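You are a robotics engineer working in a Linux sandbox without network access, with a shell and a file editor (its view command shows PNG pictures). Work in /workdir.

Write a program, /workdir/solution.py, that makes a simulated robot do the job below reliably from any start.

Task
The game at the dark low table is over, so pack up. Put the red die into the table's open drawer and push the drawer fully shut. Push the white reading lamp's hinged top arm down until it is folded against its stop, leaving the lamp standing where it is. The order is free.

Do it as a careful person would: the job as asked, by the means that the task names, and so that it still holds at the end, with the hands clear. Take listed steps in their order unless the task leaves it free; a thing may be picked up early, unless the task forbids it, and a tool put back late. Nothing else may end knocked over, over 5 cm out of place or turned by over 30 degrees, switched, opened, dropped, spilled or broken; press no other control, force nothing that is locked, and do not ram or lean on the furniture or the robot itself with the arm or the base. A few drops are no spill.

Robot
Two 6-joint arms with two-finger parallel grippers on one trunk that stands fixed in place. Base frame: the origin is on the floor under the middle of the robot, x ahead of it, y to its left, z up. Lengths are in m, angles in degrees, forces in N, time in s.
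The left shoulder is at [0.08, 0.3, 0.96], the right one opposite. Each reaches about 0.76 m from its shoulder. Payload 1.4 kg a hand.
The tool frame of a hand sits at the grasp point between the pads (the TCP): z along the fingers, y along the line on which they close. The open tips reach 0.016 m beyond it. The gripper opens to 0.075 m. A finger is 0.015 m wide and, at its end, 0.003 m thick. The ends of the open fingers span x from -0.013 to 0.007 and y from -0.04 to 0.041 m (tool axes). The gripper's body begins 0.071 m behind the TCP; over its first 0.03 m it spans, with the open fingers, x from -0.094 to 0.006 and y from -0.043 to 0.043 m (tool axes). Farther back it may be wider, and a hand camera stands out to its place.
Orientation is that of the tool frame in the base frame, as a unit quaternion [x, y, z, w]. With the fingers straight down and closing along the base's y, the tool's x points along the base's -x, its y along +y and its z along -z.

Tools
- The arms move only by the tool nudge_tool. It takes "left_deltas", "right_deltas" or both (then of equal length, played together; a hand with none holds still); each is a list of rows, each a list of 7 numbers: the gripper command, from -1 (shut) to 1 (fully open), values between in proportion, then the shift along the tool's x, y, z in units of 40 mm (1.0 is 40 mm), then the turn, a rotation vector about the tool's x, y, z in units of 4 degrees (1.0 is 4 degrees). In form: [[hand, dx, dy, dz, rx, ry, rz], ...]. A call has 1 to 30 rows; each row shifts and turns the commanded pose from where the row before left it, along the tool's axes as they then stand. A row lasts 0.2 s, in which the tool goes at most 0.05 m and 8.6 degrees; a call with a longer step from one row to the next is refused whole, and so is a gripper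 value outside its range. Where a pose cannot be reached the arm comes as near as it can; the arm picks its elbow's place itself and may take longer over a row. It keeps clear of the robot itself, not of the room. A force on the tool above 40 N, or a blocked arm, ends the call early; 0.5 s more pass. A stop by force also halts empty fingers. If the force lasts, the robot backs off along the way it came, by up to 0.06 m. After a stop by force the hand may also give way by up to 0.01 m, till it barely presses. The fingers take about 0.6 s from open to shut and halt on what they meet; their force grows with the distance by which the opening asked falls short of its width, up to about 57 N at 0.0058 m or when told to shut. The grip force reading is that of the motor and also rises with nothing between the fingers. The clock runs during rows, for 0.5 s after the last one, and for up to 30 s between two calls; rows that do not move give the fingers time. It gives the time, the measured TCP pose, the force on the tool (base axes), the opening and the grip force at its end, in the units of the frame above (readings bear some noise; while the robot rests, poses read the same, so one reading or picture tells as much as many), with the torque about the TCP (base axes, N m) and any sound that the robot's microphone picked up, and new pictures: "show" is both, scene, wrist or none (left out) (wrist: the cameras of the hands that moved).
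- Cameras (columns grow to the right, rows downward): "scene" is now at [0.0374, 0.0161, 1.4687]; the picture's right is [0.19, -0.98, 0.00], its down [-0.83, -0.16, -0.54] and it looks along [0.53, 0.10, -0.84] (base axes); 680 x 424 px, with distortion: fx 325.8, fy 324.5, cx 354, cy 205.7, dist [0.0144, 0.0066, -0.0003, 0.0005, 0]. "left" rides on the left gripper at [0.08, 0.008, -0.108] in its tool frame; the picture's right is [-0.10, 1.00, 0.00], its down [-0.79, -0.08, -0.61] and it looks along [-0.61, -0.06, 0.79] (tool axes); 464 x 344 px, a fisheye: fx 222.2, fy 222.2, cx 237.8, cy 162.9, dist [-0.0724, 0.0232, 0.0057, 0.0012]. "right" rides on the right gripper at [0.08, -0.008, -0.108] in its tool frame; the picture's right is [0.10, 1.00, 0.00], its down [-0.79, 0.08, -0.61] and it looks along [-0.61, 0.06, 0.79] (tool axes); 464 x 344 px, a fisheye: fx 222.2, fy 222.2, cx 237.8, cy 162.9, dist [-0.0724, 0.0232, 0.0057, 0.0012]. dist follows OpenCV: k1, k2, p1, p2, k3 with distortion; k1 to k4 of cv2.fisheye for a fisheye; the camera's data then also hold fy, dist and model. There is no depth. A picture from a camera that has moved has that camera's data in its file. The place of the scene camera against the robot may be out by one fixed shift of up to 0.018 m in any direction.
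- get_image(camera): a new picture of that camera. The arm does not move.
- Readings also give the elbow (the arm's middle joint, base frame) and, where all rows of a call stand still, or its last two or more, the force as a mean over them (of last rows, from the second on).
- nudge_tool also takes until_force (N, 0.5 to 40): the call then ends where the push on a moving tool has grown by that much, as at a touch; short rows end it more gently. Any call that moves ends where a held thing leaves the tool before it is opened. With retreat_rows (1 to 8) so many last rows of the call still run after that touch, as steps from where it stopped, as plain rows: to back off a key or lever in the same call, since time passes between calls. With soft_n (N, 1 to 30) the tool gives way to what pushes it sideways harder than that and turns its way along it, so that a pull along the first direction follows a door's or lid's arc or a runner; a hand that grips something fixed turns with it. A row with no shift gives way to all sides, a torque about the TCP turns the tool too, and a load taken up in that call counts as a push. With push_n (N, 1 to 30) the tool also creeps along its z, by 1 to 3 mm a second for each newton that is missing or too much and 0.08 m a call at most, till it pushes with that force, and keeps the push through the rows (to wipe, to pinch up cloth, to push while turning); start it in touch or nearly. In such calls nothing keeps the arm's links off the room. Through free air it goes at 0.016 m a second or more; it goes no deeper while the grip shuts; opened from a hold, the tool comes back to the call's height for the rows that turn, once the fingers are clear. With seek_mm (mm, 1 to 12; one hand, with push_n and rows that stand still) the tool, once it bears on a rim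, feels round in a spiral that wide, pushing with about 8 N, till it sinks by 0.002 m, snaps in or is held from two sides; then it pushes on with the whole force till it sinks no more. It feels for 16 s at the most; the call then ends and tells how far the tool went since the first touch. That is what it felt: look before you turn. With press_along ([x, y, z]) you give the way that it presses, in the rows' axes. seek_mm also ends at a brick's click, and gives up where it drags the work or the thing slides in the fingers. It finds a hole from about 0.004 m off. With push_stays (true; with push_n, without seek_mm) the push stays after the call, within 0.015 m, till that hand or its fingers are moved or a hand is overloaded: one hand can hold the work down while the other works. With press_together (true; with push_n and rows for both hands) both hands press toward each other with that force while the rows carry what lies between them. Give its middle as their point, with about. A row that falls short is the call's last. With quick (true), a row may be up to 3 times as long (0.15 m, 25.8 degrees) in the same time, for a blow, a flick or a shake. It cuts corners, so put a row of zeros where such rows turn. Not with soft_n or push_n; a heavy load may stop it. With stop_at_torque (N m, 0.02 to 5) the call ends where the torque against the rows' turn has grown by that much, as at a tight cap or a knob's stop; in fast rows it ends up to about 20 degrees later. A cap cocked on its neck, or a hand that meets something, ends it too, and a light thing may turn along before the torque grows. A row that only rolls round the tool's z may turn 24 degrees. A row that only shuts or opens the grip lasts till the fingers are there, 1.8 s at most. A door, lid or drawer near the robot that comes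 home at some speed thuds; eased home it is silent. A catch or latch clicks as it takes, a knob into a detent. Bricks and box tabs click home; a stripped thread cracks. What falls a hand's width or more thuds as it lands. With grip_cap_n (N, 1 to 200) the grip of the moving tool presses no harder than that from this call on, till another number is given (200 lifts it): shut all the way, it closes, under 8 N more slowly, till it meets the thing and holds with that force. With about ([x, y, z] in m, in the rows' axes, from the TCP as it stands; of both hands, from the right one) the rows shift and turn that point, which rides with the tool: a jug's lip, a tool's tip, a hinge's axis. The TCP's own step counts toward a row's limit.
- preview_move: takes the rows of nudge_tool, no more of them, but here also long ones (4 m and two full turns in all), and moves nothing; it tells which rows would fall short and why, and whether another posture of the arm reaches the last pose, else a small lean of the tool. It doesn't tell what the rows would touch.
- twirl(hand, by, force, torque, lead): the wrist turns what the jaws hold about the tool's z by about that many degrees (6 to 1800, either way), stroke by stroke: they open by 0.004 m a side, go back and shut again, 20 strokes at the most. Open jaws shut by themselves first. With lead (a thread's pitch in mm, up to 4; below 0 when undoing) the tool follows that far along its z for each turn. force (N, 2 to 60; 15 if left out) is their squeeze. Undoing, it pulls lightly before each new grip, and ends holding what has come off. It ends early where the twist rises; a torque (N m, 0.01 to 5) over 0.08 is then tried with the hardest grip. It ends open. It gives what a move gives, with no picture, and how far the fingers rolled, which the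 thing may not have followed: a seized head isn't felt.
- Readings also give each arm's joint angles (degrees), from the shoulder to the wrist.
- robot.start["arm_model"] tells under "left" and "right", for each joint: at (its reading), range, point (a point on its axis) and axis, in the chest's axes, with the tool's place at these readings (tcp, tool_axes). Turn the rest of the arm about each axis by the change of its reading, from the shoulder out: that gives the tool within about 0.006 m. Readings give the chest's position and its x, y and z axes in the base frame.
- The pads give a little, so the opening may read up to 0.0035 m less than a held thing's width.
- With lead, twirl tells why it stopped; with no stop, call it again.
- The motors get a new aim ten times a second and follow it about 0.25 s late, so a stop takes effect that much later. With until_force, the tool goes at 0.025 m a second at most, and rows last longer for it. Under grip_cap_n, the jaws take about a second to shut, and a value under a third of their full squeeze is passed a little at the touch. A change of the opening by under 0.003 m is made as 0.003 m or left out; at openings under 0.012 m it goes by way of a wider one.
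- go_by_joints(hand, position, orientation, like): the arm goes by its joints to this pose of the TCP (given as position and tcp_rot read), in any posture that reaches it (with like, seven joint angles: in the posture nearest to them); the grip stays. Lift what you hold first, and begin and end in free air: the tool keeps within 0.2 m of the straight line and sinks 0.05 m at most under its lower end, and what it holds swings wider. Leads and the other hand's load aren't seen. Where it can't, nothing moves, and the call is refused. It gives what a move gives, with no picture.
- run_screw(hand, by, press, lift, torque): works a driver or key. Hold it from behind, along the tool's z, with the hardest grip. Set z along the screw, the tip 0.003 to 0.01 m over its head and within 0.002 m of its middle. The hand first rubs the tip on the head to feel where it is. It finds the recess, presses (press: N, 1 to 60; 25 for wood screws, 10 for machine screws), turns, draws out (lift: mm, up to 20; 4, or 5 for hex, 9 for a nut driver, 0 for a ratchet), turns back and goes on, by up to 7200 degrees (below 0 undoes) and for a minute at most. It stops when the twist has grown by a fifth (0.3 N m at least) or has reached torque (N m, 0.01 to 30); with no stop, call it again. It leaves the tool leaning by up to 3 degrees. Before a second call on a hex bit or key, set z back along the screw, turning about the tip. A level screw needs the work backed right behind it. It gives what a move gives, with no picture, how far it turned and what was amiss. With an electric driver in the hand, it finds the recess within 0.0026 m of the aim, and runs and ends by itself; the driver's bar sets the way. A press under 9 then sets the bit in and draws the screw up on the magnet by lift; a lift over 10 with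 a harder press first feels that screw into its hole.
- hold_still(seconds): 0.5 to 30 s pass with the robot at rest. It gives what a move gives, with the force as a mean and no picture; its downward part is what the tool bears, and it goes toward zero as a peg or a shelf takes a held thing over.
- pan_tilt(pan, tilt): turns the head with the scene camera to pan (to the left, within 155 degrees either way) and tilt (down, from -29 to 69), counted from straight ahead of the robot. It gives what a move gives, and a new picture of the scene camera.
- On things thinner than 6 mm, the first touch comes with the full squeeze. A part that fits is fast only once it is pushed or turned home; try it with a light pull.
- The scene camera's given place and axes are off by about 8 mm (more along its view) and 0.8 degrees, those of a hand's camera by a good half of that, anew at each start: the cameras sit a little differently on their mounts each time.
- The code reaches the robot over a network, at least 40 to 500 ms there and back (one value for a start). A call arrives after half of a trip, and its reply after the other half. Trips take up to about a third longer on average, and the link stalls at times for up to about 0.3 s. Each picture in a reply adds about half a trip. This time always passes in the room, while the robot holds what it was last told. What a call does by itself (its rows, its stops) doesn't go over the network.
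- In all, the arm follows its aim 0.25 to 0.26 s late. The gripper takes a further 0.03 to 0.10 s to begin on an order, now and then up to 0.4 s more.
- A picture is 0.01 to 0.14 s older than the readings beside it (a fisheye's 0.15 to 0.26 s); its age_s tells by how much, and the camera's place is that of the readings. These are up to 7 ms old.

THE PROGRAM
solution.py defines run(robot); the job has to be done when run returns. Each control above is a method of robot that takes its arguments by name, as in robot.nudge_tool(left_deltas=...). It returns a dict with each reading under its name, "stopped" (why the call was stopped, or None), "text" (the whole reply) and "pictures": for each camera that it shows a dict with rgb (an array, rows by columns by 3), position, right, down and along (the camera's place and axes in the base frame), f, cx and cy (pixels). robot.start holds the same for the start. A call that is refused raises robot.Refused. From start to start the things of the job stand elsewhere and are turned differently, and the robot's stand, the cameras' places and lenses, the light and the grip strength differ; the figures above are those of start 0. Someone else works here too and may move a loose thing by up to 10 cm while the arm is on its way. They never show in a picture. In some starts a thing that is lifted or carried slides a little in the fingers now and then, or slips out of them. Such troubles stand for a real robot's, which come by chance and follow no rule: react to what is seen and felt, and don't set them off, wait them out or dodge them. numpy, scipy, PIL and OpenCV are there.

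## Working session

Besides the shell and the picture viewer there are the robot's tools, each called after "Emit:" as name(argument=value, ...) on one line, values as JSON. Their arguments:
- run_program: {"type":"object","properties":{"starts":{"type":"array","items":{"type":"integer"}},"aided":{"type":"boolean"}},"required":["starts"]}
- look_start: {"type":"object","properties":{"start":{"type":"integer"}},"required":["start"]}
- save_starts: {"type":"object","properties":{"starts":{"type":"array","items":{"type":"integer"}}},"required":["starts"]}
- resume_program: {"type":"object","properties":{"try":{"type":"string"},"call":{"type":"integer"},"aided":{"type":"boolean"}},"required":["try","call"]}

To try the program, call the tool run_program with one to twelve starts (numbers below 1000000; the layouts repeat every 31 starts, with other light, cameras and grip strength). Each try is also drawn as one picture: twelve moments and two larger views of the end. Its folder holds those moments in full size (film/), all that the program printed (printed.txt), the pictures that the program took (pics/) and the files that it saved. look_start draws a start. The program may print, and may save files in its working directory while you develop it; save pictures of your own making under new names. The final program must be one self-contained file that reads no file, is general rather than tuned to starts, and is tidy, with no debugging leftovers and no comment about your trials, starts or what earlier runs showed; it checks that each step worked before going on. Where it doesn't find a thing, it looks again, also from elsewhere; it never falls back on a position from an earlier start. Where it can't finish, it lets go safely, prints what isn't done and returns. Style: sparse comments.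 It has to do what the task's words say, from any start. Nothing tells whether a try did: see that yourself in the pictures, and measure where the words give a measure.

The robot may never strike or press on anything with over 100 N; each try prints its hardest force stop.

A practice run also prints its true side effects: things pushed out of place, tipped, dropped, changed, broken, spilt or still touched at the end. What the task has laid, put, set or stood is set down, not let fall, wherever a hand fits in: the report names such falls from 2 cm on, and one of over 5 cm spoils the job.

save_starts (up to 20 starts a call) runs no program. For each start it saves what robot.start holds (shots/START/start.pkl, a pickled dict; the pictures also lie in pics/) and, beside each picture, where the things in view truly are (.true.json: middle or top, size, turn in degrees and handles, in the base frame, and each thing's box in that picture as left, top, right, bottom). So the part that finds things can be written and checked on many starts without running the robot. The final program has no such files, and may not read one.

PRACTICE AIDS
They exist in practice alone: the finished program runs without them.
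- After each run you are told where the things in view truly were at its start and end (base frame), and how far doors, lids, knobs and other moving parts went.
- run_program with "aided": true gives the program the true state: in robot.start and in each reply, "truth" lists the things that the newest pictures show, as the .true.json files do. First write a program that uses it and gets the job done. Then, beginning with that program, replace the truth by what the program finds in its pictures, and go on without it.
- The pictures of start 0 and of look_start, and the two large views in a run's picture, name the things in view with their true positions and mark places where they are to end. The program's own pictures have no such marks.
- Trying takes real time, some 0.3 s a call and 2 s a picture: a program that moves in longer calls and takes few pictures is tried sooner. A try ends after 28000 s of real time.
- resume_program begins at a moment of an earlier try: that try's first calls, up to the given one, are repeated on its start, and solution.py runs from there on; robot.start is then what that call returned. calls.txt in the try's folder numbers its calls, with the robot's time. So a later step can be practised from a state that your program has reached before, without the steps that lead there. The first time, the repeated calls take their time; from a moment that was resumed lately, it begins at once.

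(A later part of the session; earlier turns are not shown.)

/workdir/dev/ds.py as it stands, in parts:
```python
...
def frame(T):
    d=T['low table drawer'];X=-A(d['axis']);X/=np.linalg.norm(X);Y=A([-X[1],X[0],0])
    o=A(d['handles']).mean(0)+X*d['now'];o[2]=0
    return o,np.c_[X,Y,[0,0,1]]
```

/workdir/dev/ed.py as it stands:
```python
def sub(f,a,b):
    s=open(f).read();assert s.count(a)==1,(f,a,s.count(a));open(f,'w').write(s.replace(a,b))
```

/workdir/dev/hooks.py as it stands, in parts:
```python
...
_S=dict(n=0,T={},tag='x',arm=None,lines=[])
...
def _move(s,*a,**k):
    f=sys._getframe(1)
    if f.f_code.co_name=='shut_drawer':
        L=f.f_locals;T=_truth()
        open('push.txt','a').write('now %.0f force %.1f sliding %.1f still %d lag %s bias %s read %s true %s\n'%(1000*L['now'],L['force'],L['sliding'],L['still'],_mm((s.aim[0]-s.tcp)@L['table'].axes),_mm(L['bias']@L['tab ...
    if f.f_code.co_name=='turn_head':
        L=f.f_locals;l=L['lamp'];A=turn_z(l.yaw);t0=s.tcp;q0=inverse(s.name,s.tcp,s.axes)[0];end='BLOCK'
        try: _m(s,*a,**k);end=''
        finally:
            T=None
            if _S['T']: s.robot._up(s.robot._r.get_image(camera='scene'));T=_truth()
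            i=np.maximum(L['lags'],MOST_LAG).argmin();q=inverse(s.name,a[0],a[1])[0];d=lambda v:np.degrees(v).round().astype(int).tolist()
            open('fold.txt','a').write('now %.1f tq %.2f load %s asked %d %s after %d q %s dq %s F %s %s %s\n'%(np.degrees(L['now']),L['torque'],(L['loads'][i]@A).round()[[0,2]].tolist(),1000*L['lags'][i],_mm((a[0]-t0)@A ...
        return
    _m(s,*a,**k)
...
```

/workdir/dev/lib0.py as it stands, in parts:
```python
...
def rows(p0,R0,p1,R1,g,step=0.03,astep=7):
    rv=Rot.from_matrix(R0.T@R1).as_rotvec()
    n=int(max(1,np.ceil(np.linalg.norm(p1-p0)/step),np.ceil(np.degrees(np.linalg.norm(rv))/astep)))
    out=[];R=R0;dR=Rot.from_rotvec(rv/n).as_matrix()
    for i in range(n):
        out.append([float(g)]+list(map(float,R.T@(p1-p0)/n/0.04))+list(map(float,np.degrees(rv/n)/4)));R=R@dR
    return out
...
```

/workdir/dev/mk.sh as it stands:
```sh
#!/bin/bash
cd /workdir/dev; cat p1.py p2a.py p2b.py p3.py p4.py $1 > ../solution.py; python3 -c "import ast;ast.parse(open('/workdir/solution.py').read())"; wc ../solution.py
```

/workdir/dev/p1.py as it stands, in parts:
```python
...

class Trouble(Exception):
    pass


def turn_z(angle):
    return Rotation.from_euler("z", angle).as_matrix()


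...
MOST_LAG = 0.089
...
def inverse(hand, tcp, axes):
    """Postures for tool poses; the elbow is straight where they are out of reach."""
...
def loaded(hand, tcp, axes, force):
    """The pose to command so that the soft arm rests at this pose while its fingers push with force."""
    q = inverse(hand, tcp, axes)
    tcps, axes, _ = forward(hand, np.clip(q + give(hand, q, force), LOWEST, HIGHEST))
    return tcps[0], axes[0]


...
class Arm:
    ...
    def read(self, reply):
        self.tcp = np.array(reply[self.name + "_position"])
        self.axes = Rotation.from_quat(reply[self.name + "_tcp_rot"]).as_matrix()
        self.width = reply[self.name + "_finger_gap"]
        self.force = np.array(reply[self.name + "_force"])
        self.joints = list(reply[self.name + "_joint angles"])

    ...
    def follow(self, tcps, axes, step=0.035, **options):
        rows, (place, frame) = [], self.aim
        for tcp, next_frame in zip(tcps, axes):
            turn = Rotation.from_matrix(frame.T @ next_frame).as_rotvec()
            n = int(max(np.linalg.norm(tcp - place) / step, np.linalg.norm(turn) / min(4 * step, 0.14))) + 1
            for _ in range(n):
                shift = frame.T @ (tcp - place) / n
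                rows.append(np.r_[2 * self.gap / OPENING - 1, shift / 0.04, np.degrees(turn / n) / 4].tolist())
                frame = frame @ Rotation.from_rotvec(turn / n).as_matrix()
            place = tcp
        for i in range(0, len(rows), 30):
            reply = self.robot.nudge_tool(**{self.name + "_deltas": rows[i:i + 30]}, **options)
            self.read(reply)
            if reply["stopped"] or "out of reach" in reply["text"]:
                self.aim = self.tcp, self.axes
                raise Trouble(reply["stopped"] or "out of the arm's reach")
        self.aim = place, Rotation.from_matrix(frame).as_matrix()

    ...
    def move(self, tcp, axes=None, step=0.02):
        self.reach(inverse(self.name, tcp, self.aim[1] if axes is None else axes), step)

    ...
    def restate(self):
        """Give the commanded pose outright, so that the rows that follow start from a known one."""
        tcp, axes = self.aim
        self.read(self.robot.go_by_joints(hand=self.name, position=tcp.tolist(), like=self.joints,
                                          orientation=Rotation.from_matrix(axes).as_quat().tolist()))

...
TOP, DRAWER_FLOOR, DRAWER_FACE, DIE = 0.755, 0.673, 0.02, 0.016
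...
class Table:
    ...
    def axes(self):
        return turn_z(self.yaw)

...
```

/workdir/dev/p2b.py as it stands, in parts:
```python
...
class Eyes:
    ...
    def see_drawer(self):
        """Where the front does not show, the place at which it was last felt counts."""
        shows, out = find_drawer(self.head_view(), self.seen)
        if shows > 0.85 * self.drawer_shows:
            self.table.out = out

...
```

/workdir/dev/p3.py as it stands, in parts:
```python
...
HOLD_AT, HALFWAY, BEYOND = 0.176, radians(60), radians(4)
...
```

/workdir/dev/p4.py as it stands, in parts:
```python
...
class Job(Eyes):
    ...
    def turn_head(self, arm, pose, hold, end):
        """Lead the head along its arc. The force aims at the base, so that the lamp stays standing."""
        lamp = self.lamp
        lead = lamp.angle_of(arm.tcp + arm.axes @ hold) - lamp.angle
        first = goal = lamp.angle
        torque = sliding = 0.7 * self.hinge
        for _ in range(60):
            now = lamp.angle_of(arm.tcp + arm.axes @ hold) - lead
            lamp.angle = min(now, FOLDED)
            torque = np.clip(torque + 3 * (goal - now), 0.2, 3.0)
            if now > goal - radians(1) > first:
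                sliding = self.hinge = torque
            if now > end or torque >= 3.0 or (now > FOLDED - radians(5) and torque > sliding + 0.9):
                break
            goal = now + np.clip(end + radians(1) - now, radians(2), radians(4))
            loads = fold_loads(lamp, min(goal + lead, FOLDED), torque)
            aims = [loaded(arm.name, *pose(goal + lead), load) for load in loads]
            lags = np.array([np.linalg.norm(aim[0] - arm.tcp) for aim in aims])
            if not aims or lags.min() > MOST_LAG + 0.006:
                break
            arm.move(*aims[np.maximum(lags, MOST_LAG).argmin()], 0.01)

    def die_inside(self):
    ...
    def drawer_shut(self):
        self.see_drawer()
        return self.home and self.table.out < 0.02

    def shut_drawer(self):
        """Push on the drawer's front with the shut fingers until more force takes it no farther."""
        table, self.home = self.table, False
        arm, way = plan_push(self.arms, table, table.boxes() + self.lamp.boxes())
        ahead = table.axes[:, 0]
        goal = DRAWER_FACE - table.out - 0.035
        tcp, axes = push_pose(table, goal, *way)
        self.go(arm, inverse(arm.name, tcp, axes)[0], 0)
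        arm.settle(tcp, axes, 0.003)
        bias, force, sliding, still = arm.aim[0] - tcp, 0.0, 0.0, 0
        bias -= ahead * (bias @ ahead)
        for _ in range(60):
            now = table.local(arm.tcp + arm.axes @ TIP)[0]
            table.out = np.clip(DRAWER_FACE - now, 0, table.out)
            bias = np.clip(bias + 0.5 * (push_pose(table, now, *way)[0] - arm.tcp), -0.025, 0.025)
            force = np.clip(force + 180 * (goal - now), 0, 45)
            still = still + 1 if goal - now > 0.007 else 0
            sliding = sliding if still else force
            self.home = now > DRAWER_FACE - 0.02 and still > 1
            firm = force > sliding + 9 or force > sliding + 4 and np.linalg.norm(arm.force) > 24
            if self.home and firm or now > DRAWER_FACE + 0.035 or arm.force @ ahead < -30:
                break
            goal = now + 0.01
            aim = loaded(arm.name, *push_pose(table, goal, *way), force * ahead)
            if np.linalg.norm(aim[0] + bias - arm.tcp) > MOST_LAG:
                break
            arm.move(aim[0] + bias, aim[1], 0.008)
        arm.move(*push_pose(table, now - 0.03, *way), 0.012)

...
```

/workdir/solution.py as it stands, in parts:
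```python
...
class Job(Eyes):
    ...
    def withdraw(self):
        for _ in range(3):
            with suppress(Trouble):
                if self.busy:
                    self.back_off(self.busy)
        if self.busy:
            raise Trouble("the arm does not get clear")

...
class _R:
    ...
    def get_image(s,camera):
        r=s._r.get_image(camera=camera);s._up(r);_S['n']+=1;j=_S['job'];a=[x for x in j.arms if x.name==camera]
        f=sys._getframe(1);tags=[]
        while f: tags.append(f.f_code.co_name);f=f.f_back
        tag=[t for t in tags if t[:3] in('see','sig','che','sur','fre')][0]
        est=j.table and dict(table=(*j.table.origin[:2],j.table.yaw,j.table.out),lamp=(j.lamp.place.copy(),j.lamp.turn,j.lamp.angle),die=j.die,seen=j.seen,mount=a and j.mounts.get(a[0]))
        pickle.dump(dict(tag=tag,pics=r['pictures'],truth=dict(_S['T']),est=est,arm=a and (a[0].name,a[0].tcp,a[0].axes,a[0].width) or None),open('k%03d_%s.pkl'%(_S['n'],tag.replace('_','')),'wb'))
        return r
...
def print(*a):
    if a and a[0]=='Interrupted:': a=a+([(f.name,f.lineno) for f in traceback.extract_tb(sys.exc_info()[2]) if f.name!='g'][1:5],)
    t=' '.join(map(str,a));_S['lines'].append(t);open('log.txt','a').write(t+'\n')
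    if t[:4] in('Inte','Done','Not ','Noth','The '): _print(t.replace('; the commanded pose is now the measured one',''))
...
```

```bash
cd /workdir/runs && cut -c1-170 033_start104/fold.txt | awk '$2>44' | sed 's/, /,/g'; grep -v "^Inter" 033_start104/log.txt | cut -c1-130; echo; awk '$2>60' 033_start117/fold.txt | sed 's/, /,/g'
```

```text
now 47.0 tq 1.62 load [5.0,-9.0] asked 83 [-9,21,-80] after 76 q [25,24,39] dq [1,-4,3,4,-1,1] F [-13.0,6.0,7.0] true 50.3 -1.2 [0,1,0] 
now 51.4 tq 1.60 load [5.0,-9.0] asked 85 [-10,22,-82] after 80 q [22,21,37] dq [1,-4,2,5,-1,1] F [-9.0,2.0,8.0] true 54.3 -1.2 [0,1,0] 
now 55.5 tq 1.59 load [5.0,-9.0] asked 82 [-7,23,-79] after 78 q [21,21,33] dq [1,-4,1,6,-1,0] F [-13.0,5.0,7.0] true 59.0 -1.2 [0,1,0] 
now 61.5 tq 1.08 load [3.0,-8.0] asked 86 [-14,23,-82] after 79 q [22,25,28] dq [1,-4,1,5,0,1] F [-12.0,4.0,8.0] true 61.6 -1.6 [-1,0,0] 
now 64.6 tq 1.13 load [4.0,-8.0] asked 81 [-10,22,-77] after 78 q [21,26,24] dq [1,-4,2,4,0,1] F [-14.0,5.0,8.0] true 64.7 -2.0 [0,1,0] 
now 67.9 tq 1.17 load [5.0,-8.0] asked 79 [-8,23,-76] after 77 q [20,27,20] dq [1,-3,2,4,0,1] F [-9.0,3.0,7.0] true 68.1 -2.0 [0,1,0] 
now 71.6 tq 1.18 load [5.0,-8.0] asked 88 [-10,25,-84] after 86 q [17,25,16] dq [1,-4,2,5,0,1] F [-7.0,0.0,9.0] true 71.2 -2.4 [0,1,0] 
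now 74.9 tq 1.22 load [6.0,-8.0] asked 88 [-8,27,-84] after 86 q [15,24,12] dq [1,-4,2,5,0,1] F [-10.0,1.0,8.0] true 74.2 -2.4 [0,1,0] 
now 78.1 tq 1.26 load [6.0,-7.0] asked 82 [-2,28,-77] after 80 q [13,23,6] dq [1,-3,2,5,1,2] F [-16.0,7.0,9.0] true 77.5 -2.8 [0,1,0] 
now 81.9 tq 1.27 load [7.0,-7.0] asked 86 [-1,29,-81] after 88 q [9,23,-3] dq [1,-2,4,4,1,2] F [12.0,-5.0,0.0] true 80.8 -2.8 [0,1,0] BLOCK
now 82.5 tq 0.89 load [5.0,-6.0] asked 80 [0,22,-77] after 80 q [11,25,-6] dq [1,-3,1,5,1,2] F [10.0,-5.0,-2.0] true 82.7 -4.5 [6,1,0] BLOCK
now 84.4 tq 0.89 load [5.0,-3.0] asked 84 [-3,20,-82] after 74 q [7,21,-12] dq [1,-3,0,8,0,1] F [5.0,-2.0,-0.0] true 82.9 -7.3 [15,1,1] BLOCK
table [580, -63] out 122 ('err', [-5, -3, 0], 'yaw -0.1', 120) home False
see ang -0.1 turn 0.3 at [186, -102, 0] | true 0.0 0.0 [184, -99] griperr [-3, -7, 0]
sight ang -0.8 turn -0.0 at [186, -102, -8] | true 0.0 0.0 [184, -99] griperr [0, -2, -6]
sight ang -0.7 turn -0.1 at [186, -102, -9] | true 0.0 0.0 [184, -99] griperr [4, -3, -7]
 pushed to 61.7 hinge 1.54 lag 78
see ang 60.7 turn 0.9 at [184, -101, 0] | true 59.0 -1.2 [183, -100] griperr [7, -4, -3]
sight ang 61.5 turn -0.4 at [184, -101, -8] | true 59.0 -1.2 [183, -100] griperr [10, -5, -12]
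 stop: lag before 80 asked 86 step 15 dq [2.0, -9.0, -5.0, 1.0, 1.0, 4.0] rot 7 F [12.5  4.6  0.2]
see ang 82.5 turn -1.6 at [184, -102, 0] | true 80.8 -2.8 [184, -99] griperr [7, -6, -1]
 stop: lag before 7 asked 80 step 73 dq [1.0, -9.0, -6.0, 1.0, 1.0, 2.0] rot 6 F [10.8  3.1 -1.5]
see ang 84.4 turn -4.3 at [186, -101, 0] | true 82.7 -4.9 [186, -99] griperr [7, -6, -1]
 stop: lag before 4 asked 85 step 81 dq [1.0, -12.0, -15.0, 13.0, -0.0, 0.0] rot 10 F [ 5.5  1.5 -0.3]
see ang 84.8 turn -7.1 at [188, -100, 0] | true 82.9 -7.3 [189, -97] griperr [7, -6, -1]

now 61.6 tq 0.80 load [2.0,-7.0] asked 67 [-14,11,-65] after 61 q [27,24,45] dq [0,-3,1,4,-1,-1] F [-13.0,4.0,5.0] true 62.5 -0.4 [-1,0,0] 
now 65.3 tq 0.81 load [2.0,-9.0] asked 86 [-24,14,-82] after 84 q [26,23,43] dq [0,-4,3,5,-1,-1] F [-3.0,1.0,9.0] true 65.4 -0.4 [-1,0,0] 
now 68.2 tq 0.87 load [2.0,-9.0] asked 82 [-20,14,-79] after 81 q [25,23,40] dq [0,-4,1,6,-1,-1] F [-12.0,4.0,7.0] true 69.4 -0.4 [-1,0,0] 
now 71.8 tq 0.89 load [3.0,-9.0] asked 80 [-18,14,-77] after 81 q [24,25,34] dq [1,-4,2,5,-1,-1] F [4.0,-3.0,8.0] true 72.7 -0.4 [-1,0,0] 
now 75.1 tq 0.93 load [4.0,-8.0] asked 79 [-16,15,-77] after 79 q [22,24,32] dq [1,-4,2,5,-1,-1] F [2.0,-2.0,9.0] true 75.9 -0.4 [-1,0,0] 
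now 78.2 tq 0.97 load [4.0,-8.0] asked 79 [-14,15,-77] after 79 q [21,23,28] dq [1,-4,2,5,-1,-1] F [2.0,-3.0,8.0] true 79.9 -0.4 [0,0,0] 
now 81.8 tq 0.99 load [5.0,-8.0] asked 79 [-13,16,-77] after 80 q [20,26,21] dq [1,-4,1,5,0,-1] F [-9.0,1.0,8.0] true 82.8 -0.4 [1,0,0] 
now 84.7 tq 1.05 load [5.0,-9.0] asked 86 [-15,17,-83] after 106 q [18,25,17] dq [1,-5,1,8,-1,-1] F [0.0,-2.0,8.0] true 84.7 -0.4 [4,0,0] 
now 89.3 tq 1.02 load [6.0,-4.0] asked 88 [-14,18,-86] after 93 q [14,15,19] dq [1,-7,-6,12,-1,-2] F [-17.0,6.0,1.0] true 86.0 -0.4 [1,0,0] BLOCK
```

```bash
cd /workdir/runs && awk '{printf "%s:%s:%s ", $1,$2,substr($4,1,3)}' 033_start104/calls.txt | cut -c400-2000; echo; grep -n -i "block" ../dev/*.txt ../dev/*.md 2>/dev/null | head; ls ../dev | tr '\n' ' '
```

```text
9:nud 36:49.1:get 37:50.0:nud 38:50.2:get 39:51.2:nud 40:51.4:get 41:52.4:nud 42:52.6:get 43:53.6:nud 44:53.8:get 45:54.8:nud 46:55.0:get 47:56.2:nud 48:56.4:get 49:57.4:nud 50:57.5:get 51:58.7:nud 52:58.9:get 53:60.1:nud 54:60.3:get 55:61.5:nud 56:61.7:get 57:62.9:nud 58:63.0:get 59:64.2:nud 60:64.4:get 61:65.6:nud 62:65.8:get 63:67.0:nud 64:67.2:get 65:68.7:nud 66:68.9:get 67:70.0:nud 68:70.2:get 69:71.6:nud 70:71.8:get 71:74.0:nud 72:75.2:nud 73:76.1:nud 74:77.4:nud 75:84.1:nud 76:85.2:nud 77:86.1:go_ 78:86.3:get 79:94.0:nud 80:95.0:nud 81:96.2:hol 82:96.4:get 83:99.4:nud 84:100.3:nud 85:101.2:nud 86:102.0:nud 87:103.0:nud 88:105.7:nud 89:106.7:nud 90:109.4:nud 91:109.5:get 92:110.7:nud 93:110.9:get 94:112.6:nud 95:112.8:get 96:114.0:nud 97:114.2:get 98:115.4:nud 99:115.6:get 100:117.1:nud 101:117.3:get 102:119.2:nud 103:119.4:get 104:120.4:nud 105:121.5:nud 106:122.4:nud 107:123.6:nud 108:130.3:nud 109:133.4:nud 110:134.3:go_ 111:134.5:get 112:142.3:nud 113:144.6:nud 114:146.5:nud 115:147.4:nud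 116:148.3:nud 117:150.8:nud 118:151.7:nud 119:154.7:nud 120:154.8:get 121:155.8:nud 122:156.9:nud 123:158.0:nud 124:159.3:nud 125:166.0:nud 126:168.0:nud 127:168.8:go_ 128:169.0:get 129:176.9:nud 130:178.5:nud 131:180.4:nud 132:182.9:nud 133:183.8:nud 134:186.8:nud 135:187.0:get 136:188.0:nud 137:189.1:nud 138:190.0:nud 139:191.3:nud 140:198.0:nud 141:199.5:nud 142:200.4:go_ 143:200.6:get 

../dev/NOTES.md:10:- hinge torque varies by start 0.5..1.5 Nm (8,39:1.5; 15:1.3; 26:1.1; 21:.65). lamp tips at ~0.43 Nm. call is "blocked" at ~0.1 m lag. kp ~[80,80,80,10,10,10] (load() in aidbase.py). J5 (wrist pitch) true upper limit ~ 100 deg in my coords
../dev/NOTES.md:12:- aid7.py: grip fold (A) WORKS (grip cap 18 N at rho .18, force line through base u=.04, tau integrator, cmd = q + J^T F/KP). reached 80-86 deg in starts 8,0,22,3 (tau^ 1.5-2.0), lamp stays. keep lag <= .095 else blocked. head gap reads .034
../dev/NOTES.md:15:- runs 018/019 aided: ok in most. problems: start2 drawer push 40N stop + blocked on withdraw (crash); start14 'out of reach' in go to lamp view; 22,38 lamp ends -84.9 (grip slides up head); die ends 10-16cm deep in drawer in 1,19,22,38 (cause unknown)
NOTES.md P.json aid1.py aid2.py aid3.py aid4.py aid5.py aid6.py aid7.py aid8.py aidbase.py aideyes.py arm0.py c1.py data.py ds.py e1.py ed.py f1.py f2.py f3.py f4.py f5.py first.pkl g1.py g10.py g11.py g12.py g13.py g14.py g15.py g16.py g2.py g3.py g4.py g5.py g6.py g7.py g8.py g9.py h1.py h10.py h11.py h12.py h13.py h14.py h15.py h16.py h17.py h18.py h19.py h2.py h20.py h21.py h22.py h3.py h4.py h5.py h6.py h7.py h8.py h9.py hooks.py hooks_lamp.py lib0.py mk.sh mont.py p1.py p2a.py p2a_old.py p2b.py p3.py p4.py p4_aided.py peek.py plan.py seen.pkl shapes.py show.py t1.py t10.py t2.py t3.py t4.py t5.py t6.py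 t7.py t8.py t9.py v1.py v2.py vis.py x1.py 
```

```bash
cd /workdir/dev && cat > xl.py <<'E'

def _t(robot):
    T={x['name']:x for x in robot.get_image(camera='scene')['truth']};h=T['reading lamp head'];ax=h['axis']
    return np.array(h['pivot']),np.arctan2(-ax[0],ax[1]),-radians(h['now'])
def mm(v): return (np.array(v)*1000).round().astype(int).tolist()
def rows_for(arm,tcps,axes):
    rows,(place,frame)=[],arm.aim
    for tcp,nf in zip(tcps,axes):
        turn=Rotation.from_matrix(frame.T@nf).as_rotvec()
        rows.append(np.r_[-1,frame.T@(tcp-place)/.04,np.degrees(turn)/4].tolist());place,frame=tcp,nf
    return rows
def run(robot):
    arm=Arm(robot,'right');arm.gap=0
    p0,yaw,a0=_t(robot);A=turn_z(yaw);t0=arm.tcp;ax0=arm.axes
    head=lambda a:-HOLD_AT*A@[np.cos(a),0,np.sin(a)]
    def rep(r):
        arm.read(r);p,y,a=_t(robot)
        print('t %.1f'%r['t'],'stopped',r['stopped'],'tcp',mm((arm.tcp-t0)@A),'F',(arm.force@A).round().tolist(),'bend %.0f'%np.degrees(inverse('right',arm.tcp,arm.axes)[0,2]),'true %.1f turn %.1f'%(np.degrees(a),np.degrees(y-yaw)),mm((p-p0)@A))
        print('   ',[l for l in r['text'].split('\n') if not l.startswith(('left','right','chest','head','t:'))])
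        return a
    a=a0
    for k in range(4):
        arm.aim=arm.tcp,arm.axes
        angs=np.r_[[a]*10,np.linspace(a,min(a+radians(10),radians(89)),10),]
        tc=[arm.tcp+head(x)-head(a) for x in angs]
        ax=[Rotation.from_rotvec(-A[:,1]*(x-a)*1.0).as_matrix()@arm.axes for x in angs]
        d=A@[.45,0,-.89]
        r=robot.nudge_tool(right_deltas=rows_for(arm,tc,ax),push_n=12,press_along=(d@arm.axes).tolist(),grip_cap_n=30)
        a=rep(r)
    rep(robot.hold_still(seconds=1))
E
cat p1.py p3.py xl.py > ../solution.py
```

```text
(no output)
```

Emit:
resume_program(try="033_start104", call=89, aided=true)

```text
start 104: the program ran to its end; ended at 116 s after 11 calls; force stops 0; side effects: lamp head is still touched; picture: runs/034_start104/film.png
truly, at the start (base frame, m): dice middle [0.553, 0.049, 0.763], turned -28.0 degrees; inside of the low table drawer top [0.624, -0.016, 0.673], turned -45.0 degrees; low table drawer middle [0.6, -0.039, 0.683], slid to 0.12 (shut 0.0, open 0.22); reading lamp head middle [0.722, -0.059, 1.047], turned to -0.0 degrees (shut -86.0, open 0.0); coaster middle [0.546, -0.008, 0.676], turned -45.0 degrees; cushion middle [0.543, 0.559, 0.564]
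truly, at the end (base frame, m): dice middle [0.553, 0.049, 0.763], turned -28.0 degrees; low table drawer middle [0.6, -0.039, 0.683], slid to 0.12 (shut 0.0, open 0.22); reading lamp head middle [0.774, -0.007, 0.97], turned to -68.8 degrees (shut -86.0, open 0.0); reading lamp middle [0.776, -0.006, 0.907], turned -50.0 degrees; reading lamp key middle [0.723, -0.008, 0.78], slid to -0.0 (shut 0.0, open 0.001); coaster middle [0.546, -0.008, 0.676], turned -45.0 degrees; low table middle [0.849, 0.21, 0.632], turned -45.0 degrees
truly, parts that move: low table drawer slides from 0 (shut) to 220 (open) mm: 120 at the start, 120 to 120 on the way, 120 at the end; reading lamp head turns from -86 (shut) to 0 (open) degrees: -0 at the start, -68.8 to -0 on the way, -68.8 at the end; reading lamp key slides from 0 (shut) to 1 (open) mm: -0 at the start, -0 to -0 on the way, -0 at the end
t 109.6 stopped None tcp [22, -3, 4] F [-4.0, 1.0, 5.0] bend 6 true 61.8 turn -2.4 [26, -14, 3]
    []
t 111.0 stopped None tcp [32, -2, 14] F [-4.0, 1.0, 5.0] bend 6 true 64.7 turn -2.4 [28, -9, 3]
    []
t 112.3 stopped None tcp [33, 0, 5] F [-5.0, 1.0, 6.0] bend 5 true 66.6 turn -2.4 [30, -6, 2]
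    []
t 113.7 stopped None tcp [38, 0, 14] F [-2.0, 2.0, 8.0] bend 6 true 68.7 turn -3.7 [23, -3, 1]
    []
t 115.7 stopped None tcp [32, 4, -13] F [-2.0, 1.0, 4.0] bend 7 true 68.8 turn -4.0 [23, -2, 1]
    []
```

```bash
cd /workdir/dev && python3 - <<'E'
from ed import sub
sub('xl.py','d=A@[.45,0,-.89]','d=A@[-.2,.2,-.96]')
sub('xl.py',"""print('   ',[l for l in r['text'].split('\\n') if not l.startswith(('left','right','chest','head','t:'))])""","""print('   ',r['text'][:150].replace('\\n','|'),'...',r['text'][-100:].replace('\\n','|'))""")
sub('xl.py','range(4)','range(3)')
E
cat p1.py p3.py xl.py > ../solution.py
```

```text
(no output)
```

Emit:
resume_program(try="033_start104", call=89, aided=true)

```text
start 104: the program ran to its end; ended at 123 s after 9 calls; force stops 1, the hardest at 40 N; side effects: low table is still touched; lamp head is still touched; picture: runs/035_start104/film.png
truly, at the start (base frame, m): dice middle [0.553, 0.049, 0.763], turned -28.0 degrees; inside of the low table drawer top [0.624, -0.016, 0.673], turned -45.0 degrees; low table drawer middle [0.6, -0.039, 0.683], slid to 0.12 (shut 0.0, open 0.22); reading lamp head middle [0.722, -0.059, 1.047], turned to -0.0 degrees (shut -86.0, open 0.0); coaster middle [0.546, -0.008, 0.676], turned -45.0 degrees; cushion middle [0.543, 0.559, 0.564]
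truly, at the end (base frame, m): dice middle [0.553, 0.049, 0.763], turned -28.0 degrees; low table drawer middle [0.6, -0.039, 0.683], slid to 0.12 (shut 0.0, open 0.22); reading lamp head middle [0.777, -0.015, 0.969], turned to -73.7 degrees (shut -86.0, open 0.0); reading lamp middle [0.772, -0.015, 0.91], turned -44.0 degrees; coaster middle [0.546, -0.008, 0.676], turned -45.0 degrees; low table middle [0.849, 0.21, 0.632], turned -45.0 degrees; bolster middle [1.085, -0.031, 0.582]
truly, parts that move: low table drawer slides from 0 (shut) to 220 (open) mm: 120 at the start, 120 to 120 on the way, 120 at the end; reading lamp head turns from -86 (shut) to 0 (open) degrees: -0 at the start, -73.7 to -0 on the way, -73.7 at the end; reading lamp key slides from 0 (shut) to 1 (open) mm: -0 at the start, -0 to -0 on the way, -0 at the end
t 111.6 stopped None tcp [29, 0, -20] F [-12.0, 5.0, 6.0] bend 43 true 68.5 turn 0.0 [0, 0, 0]
    t: 111.6|left_position: [0.1979, 0.4974, 0.9799]|left_tcp_rot: [-0.461, 0.887, 0.002, 0.001]|left_force: [0.6, 0.4, 0.1]|left_torque: [0.02, 0.0, 0.01 ... ]|chest axes: [[1.0, 0.0, 0.0002], [0.0, 1.0, 0.0], [-0.0002, 0.0, 1.0]]|head pan, tilt: [2.3, 46.0]
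t 116.6 stopped None tcp [46, 0, -28] F [-14.0, 3.0, 18.0] bend 39 true 73.3 turn 0.8 [1, -4, 1]
    t: 116.6|left_position: [0.1979, 0.4974, 0.9799]|left_tcp_rot: [-0.461, 0.887, 0.002, 0.001]|left_force: [-1.0, 1.0, -0.6]|left_torque: [0.01, -0.04,  ...  axes: [[1.0, 0.0, 0.0006], [0.0, 1.0, 0.0001], [-0.0006, -0.0001, 1.0]]|head pan, tilt: [2.3, 46.0]
t 120.7 stopped stopped in row 16 (right hand): the force on the tool passed its limit at 40 N (the readings are from after the stop); the commanded pose is now the measured one tcp [53, -5, -20] F [8.0, -3.0, -0.0] bend 33 true 73.7 turn 2.4 [11, -13, 3]
    t: 120.7|left_position: [0.1977, 0.4976, 0.9799]|left_tcp_rot: [-0.462, 0.887, 0.002, 0.001]|left_force: [-0.6, -0.7, -0.7]|left_torque: [0.02, 0.04,  ... its limit at 40 N (the readings are from after the stop); the commanded pose is now the measured one
t 122.6 stopped None tcp [53, -6, -19] F [7.0, -2.0, 0.0] bend 33 true 73.7 turn 2.4 [11, -13, 3]
    t: 122.6|left_position: [0.1978, 0.4975, 0.9799]|left_tcp_rot: [-0.462, 0.887, 0.002, 0.001]|left_force: [-0.7, -1.2, 0.0]|left_mean force: [-0.34, -0 ... , [0.0, 1.0, 0.0], [0.0, 0.0, 1.0]]|head pan, tilt: [2.3, 46.0]|stops so far: 1, the hardest at 40 N
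```

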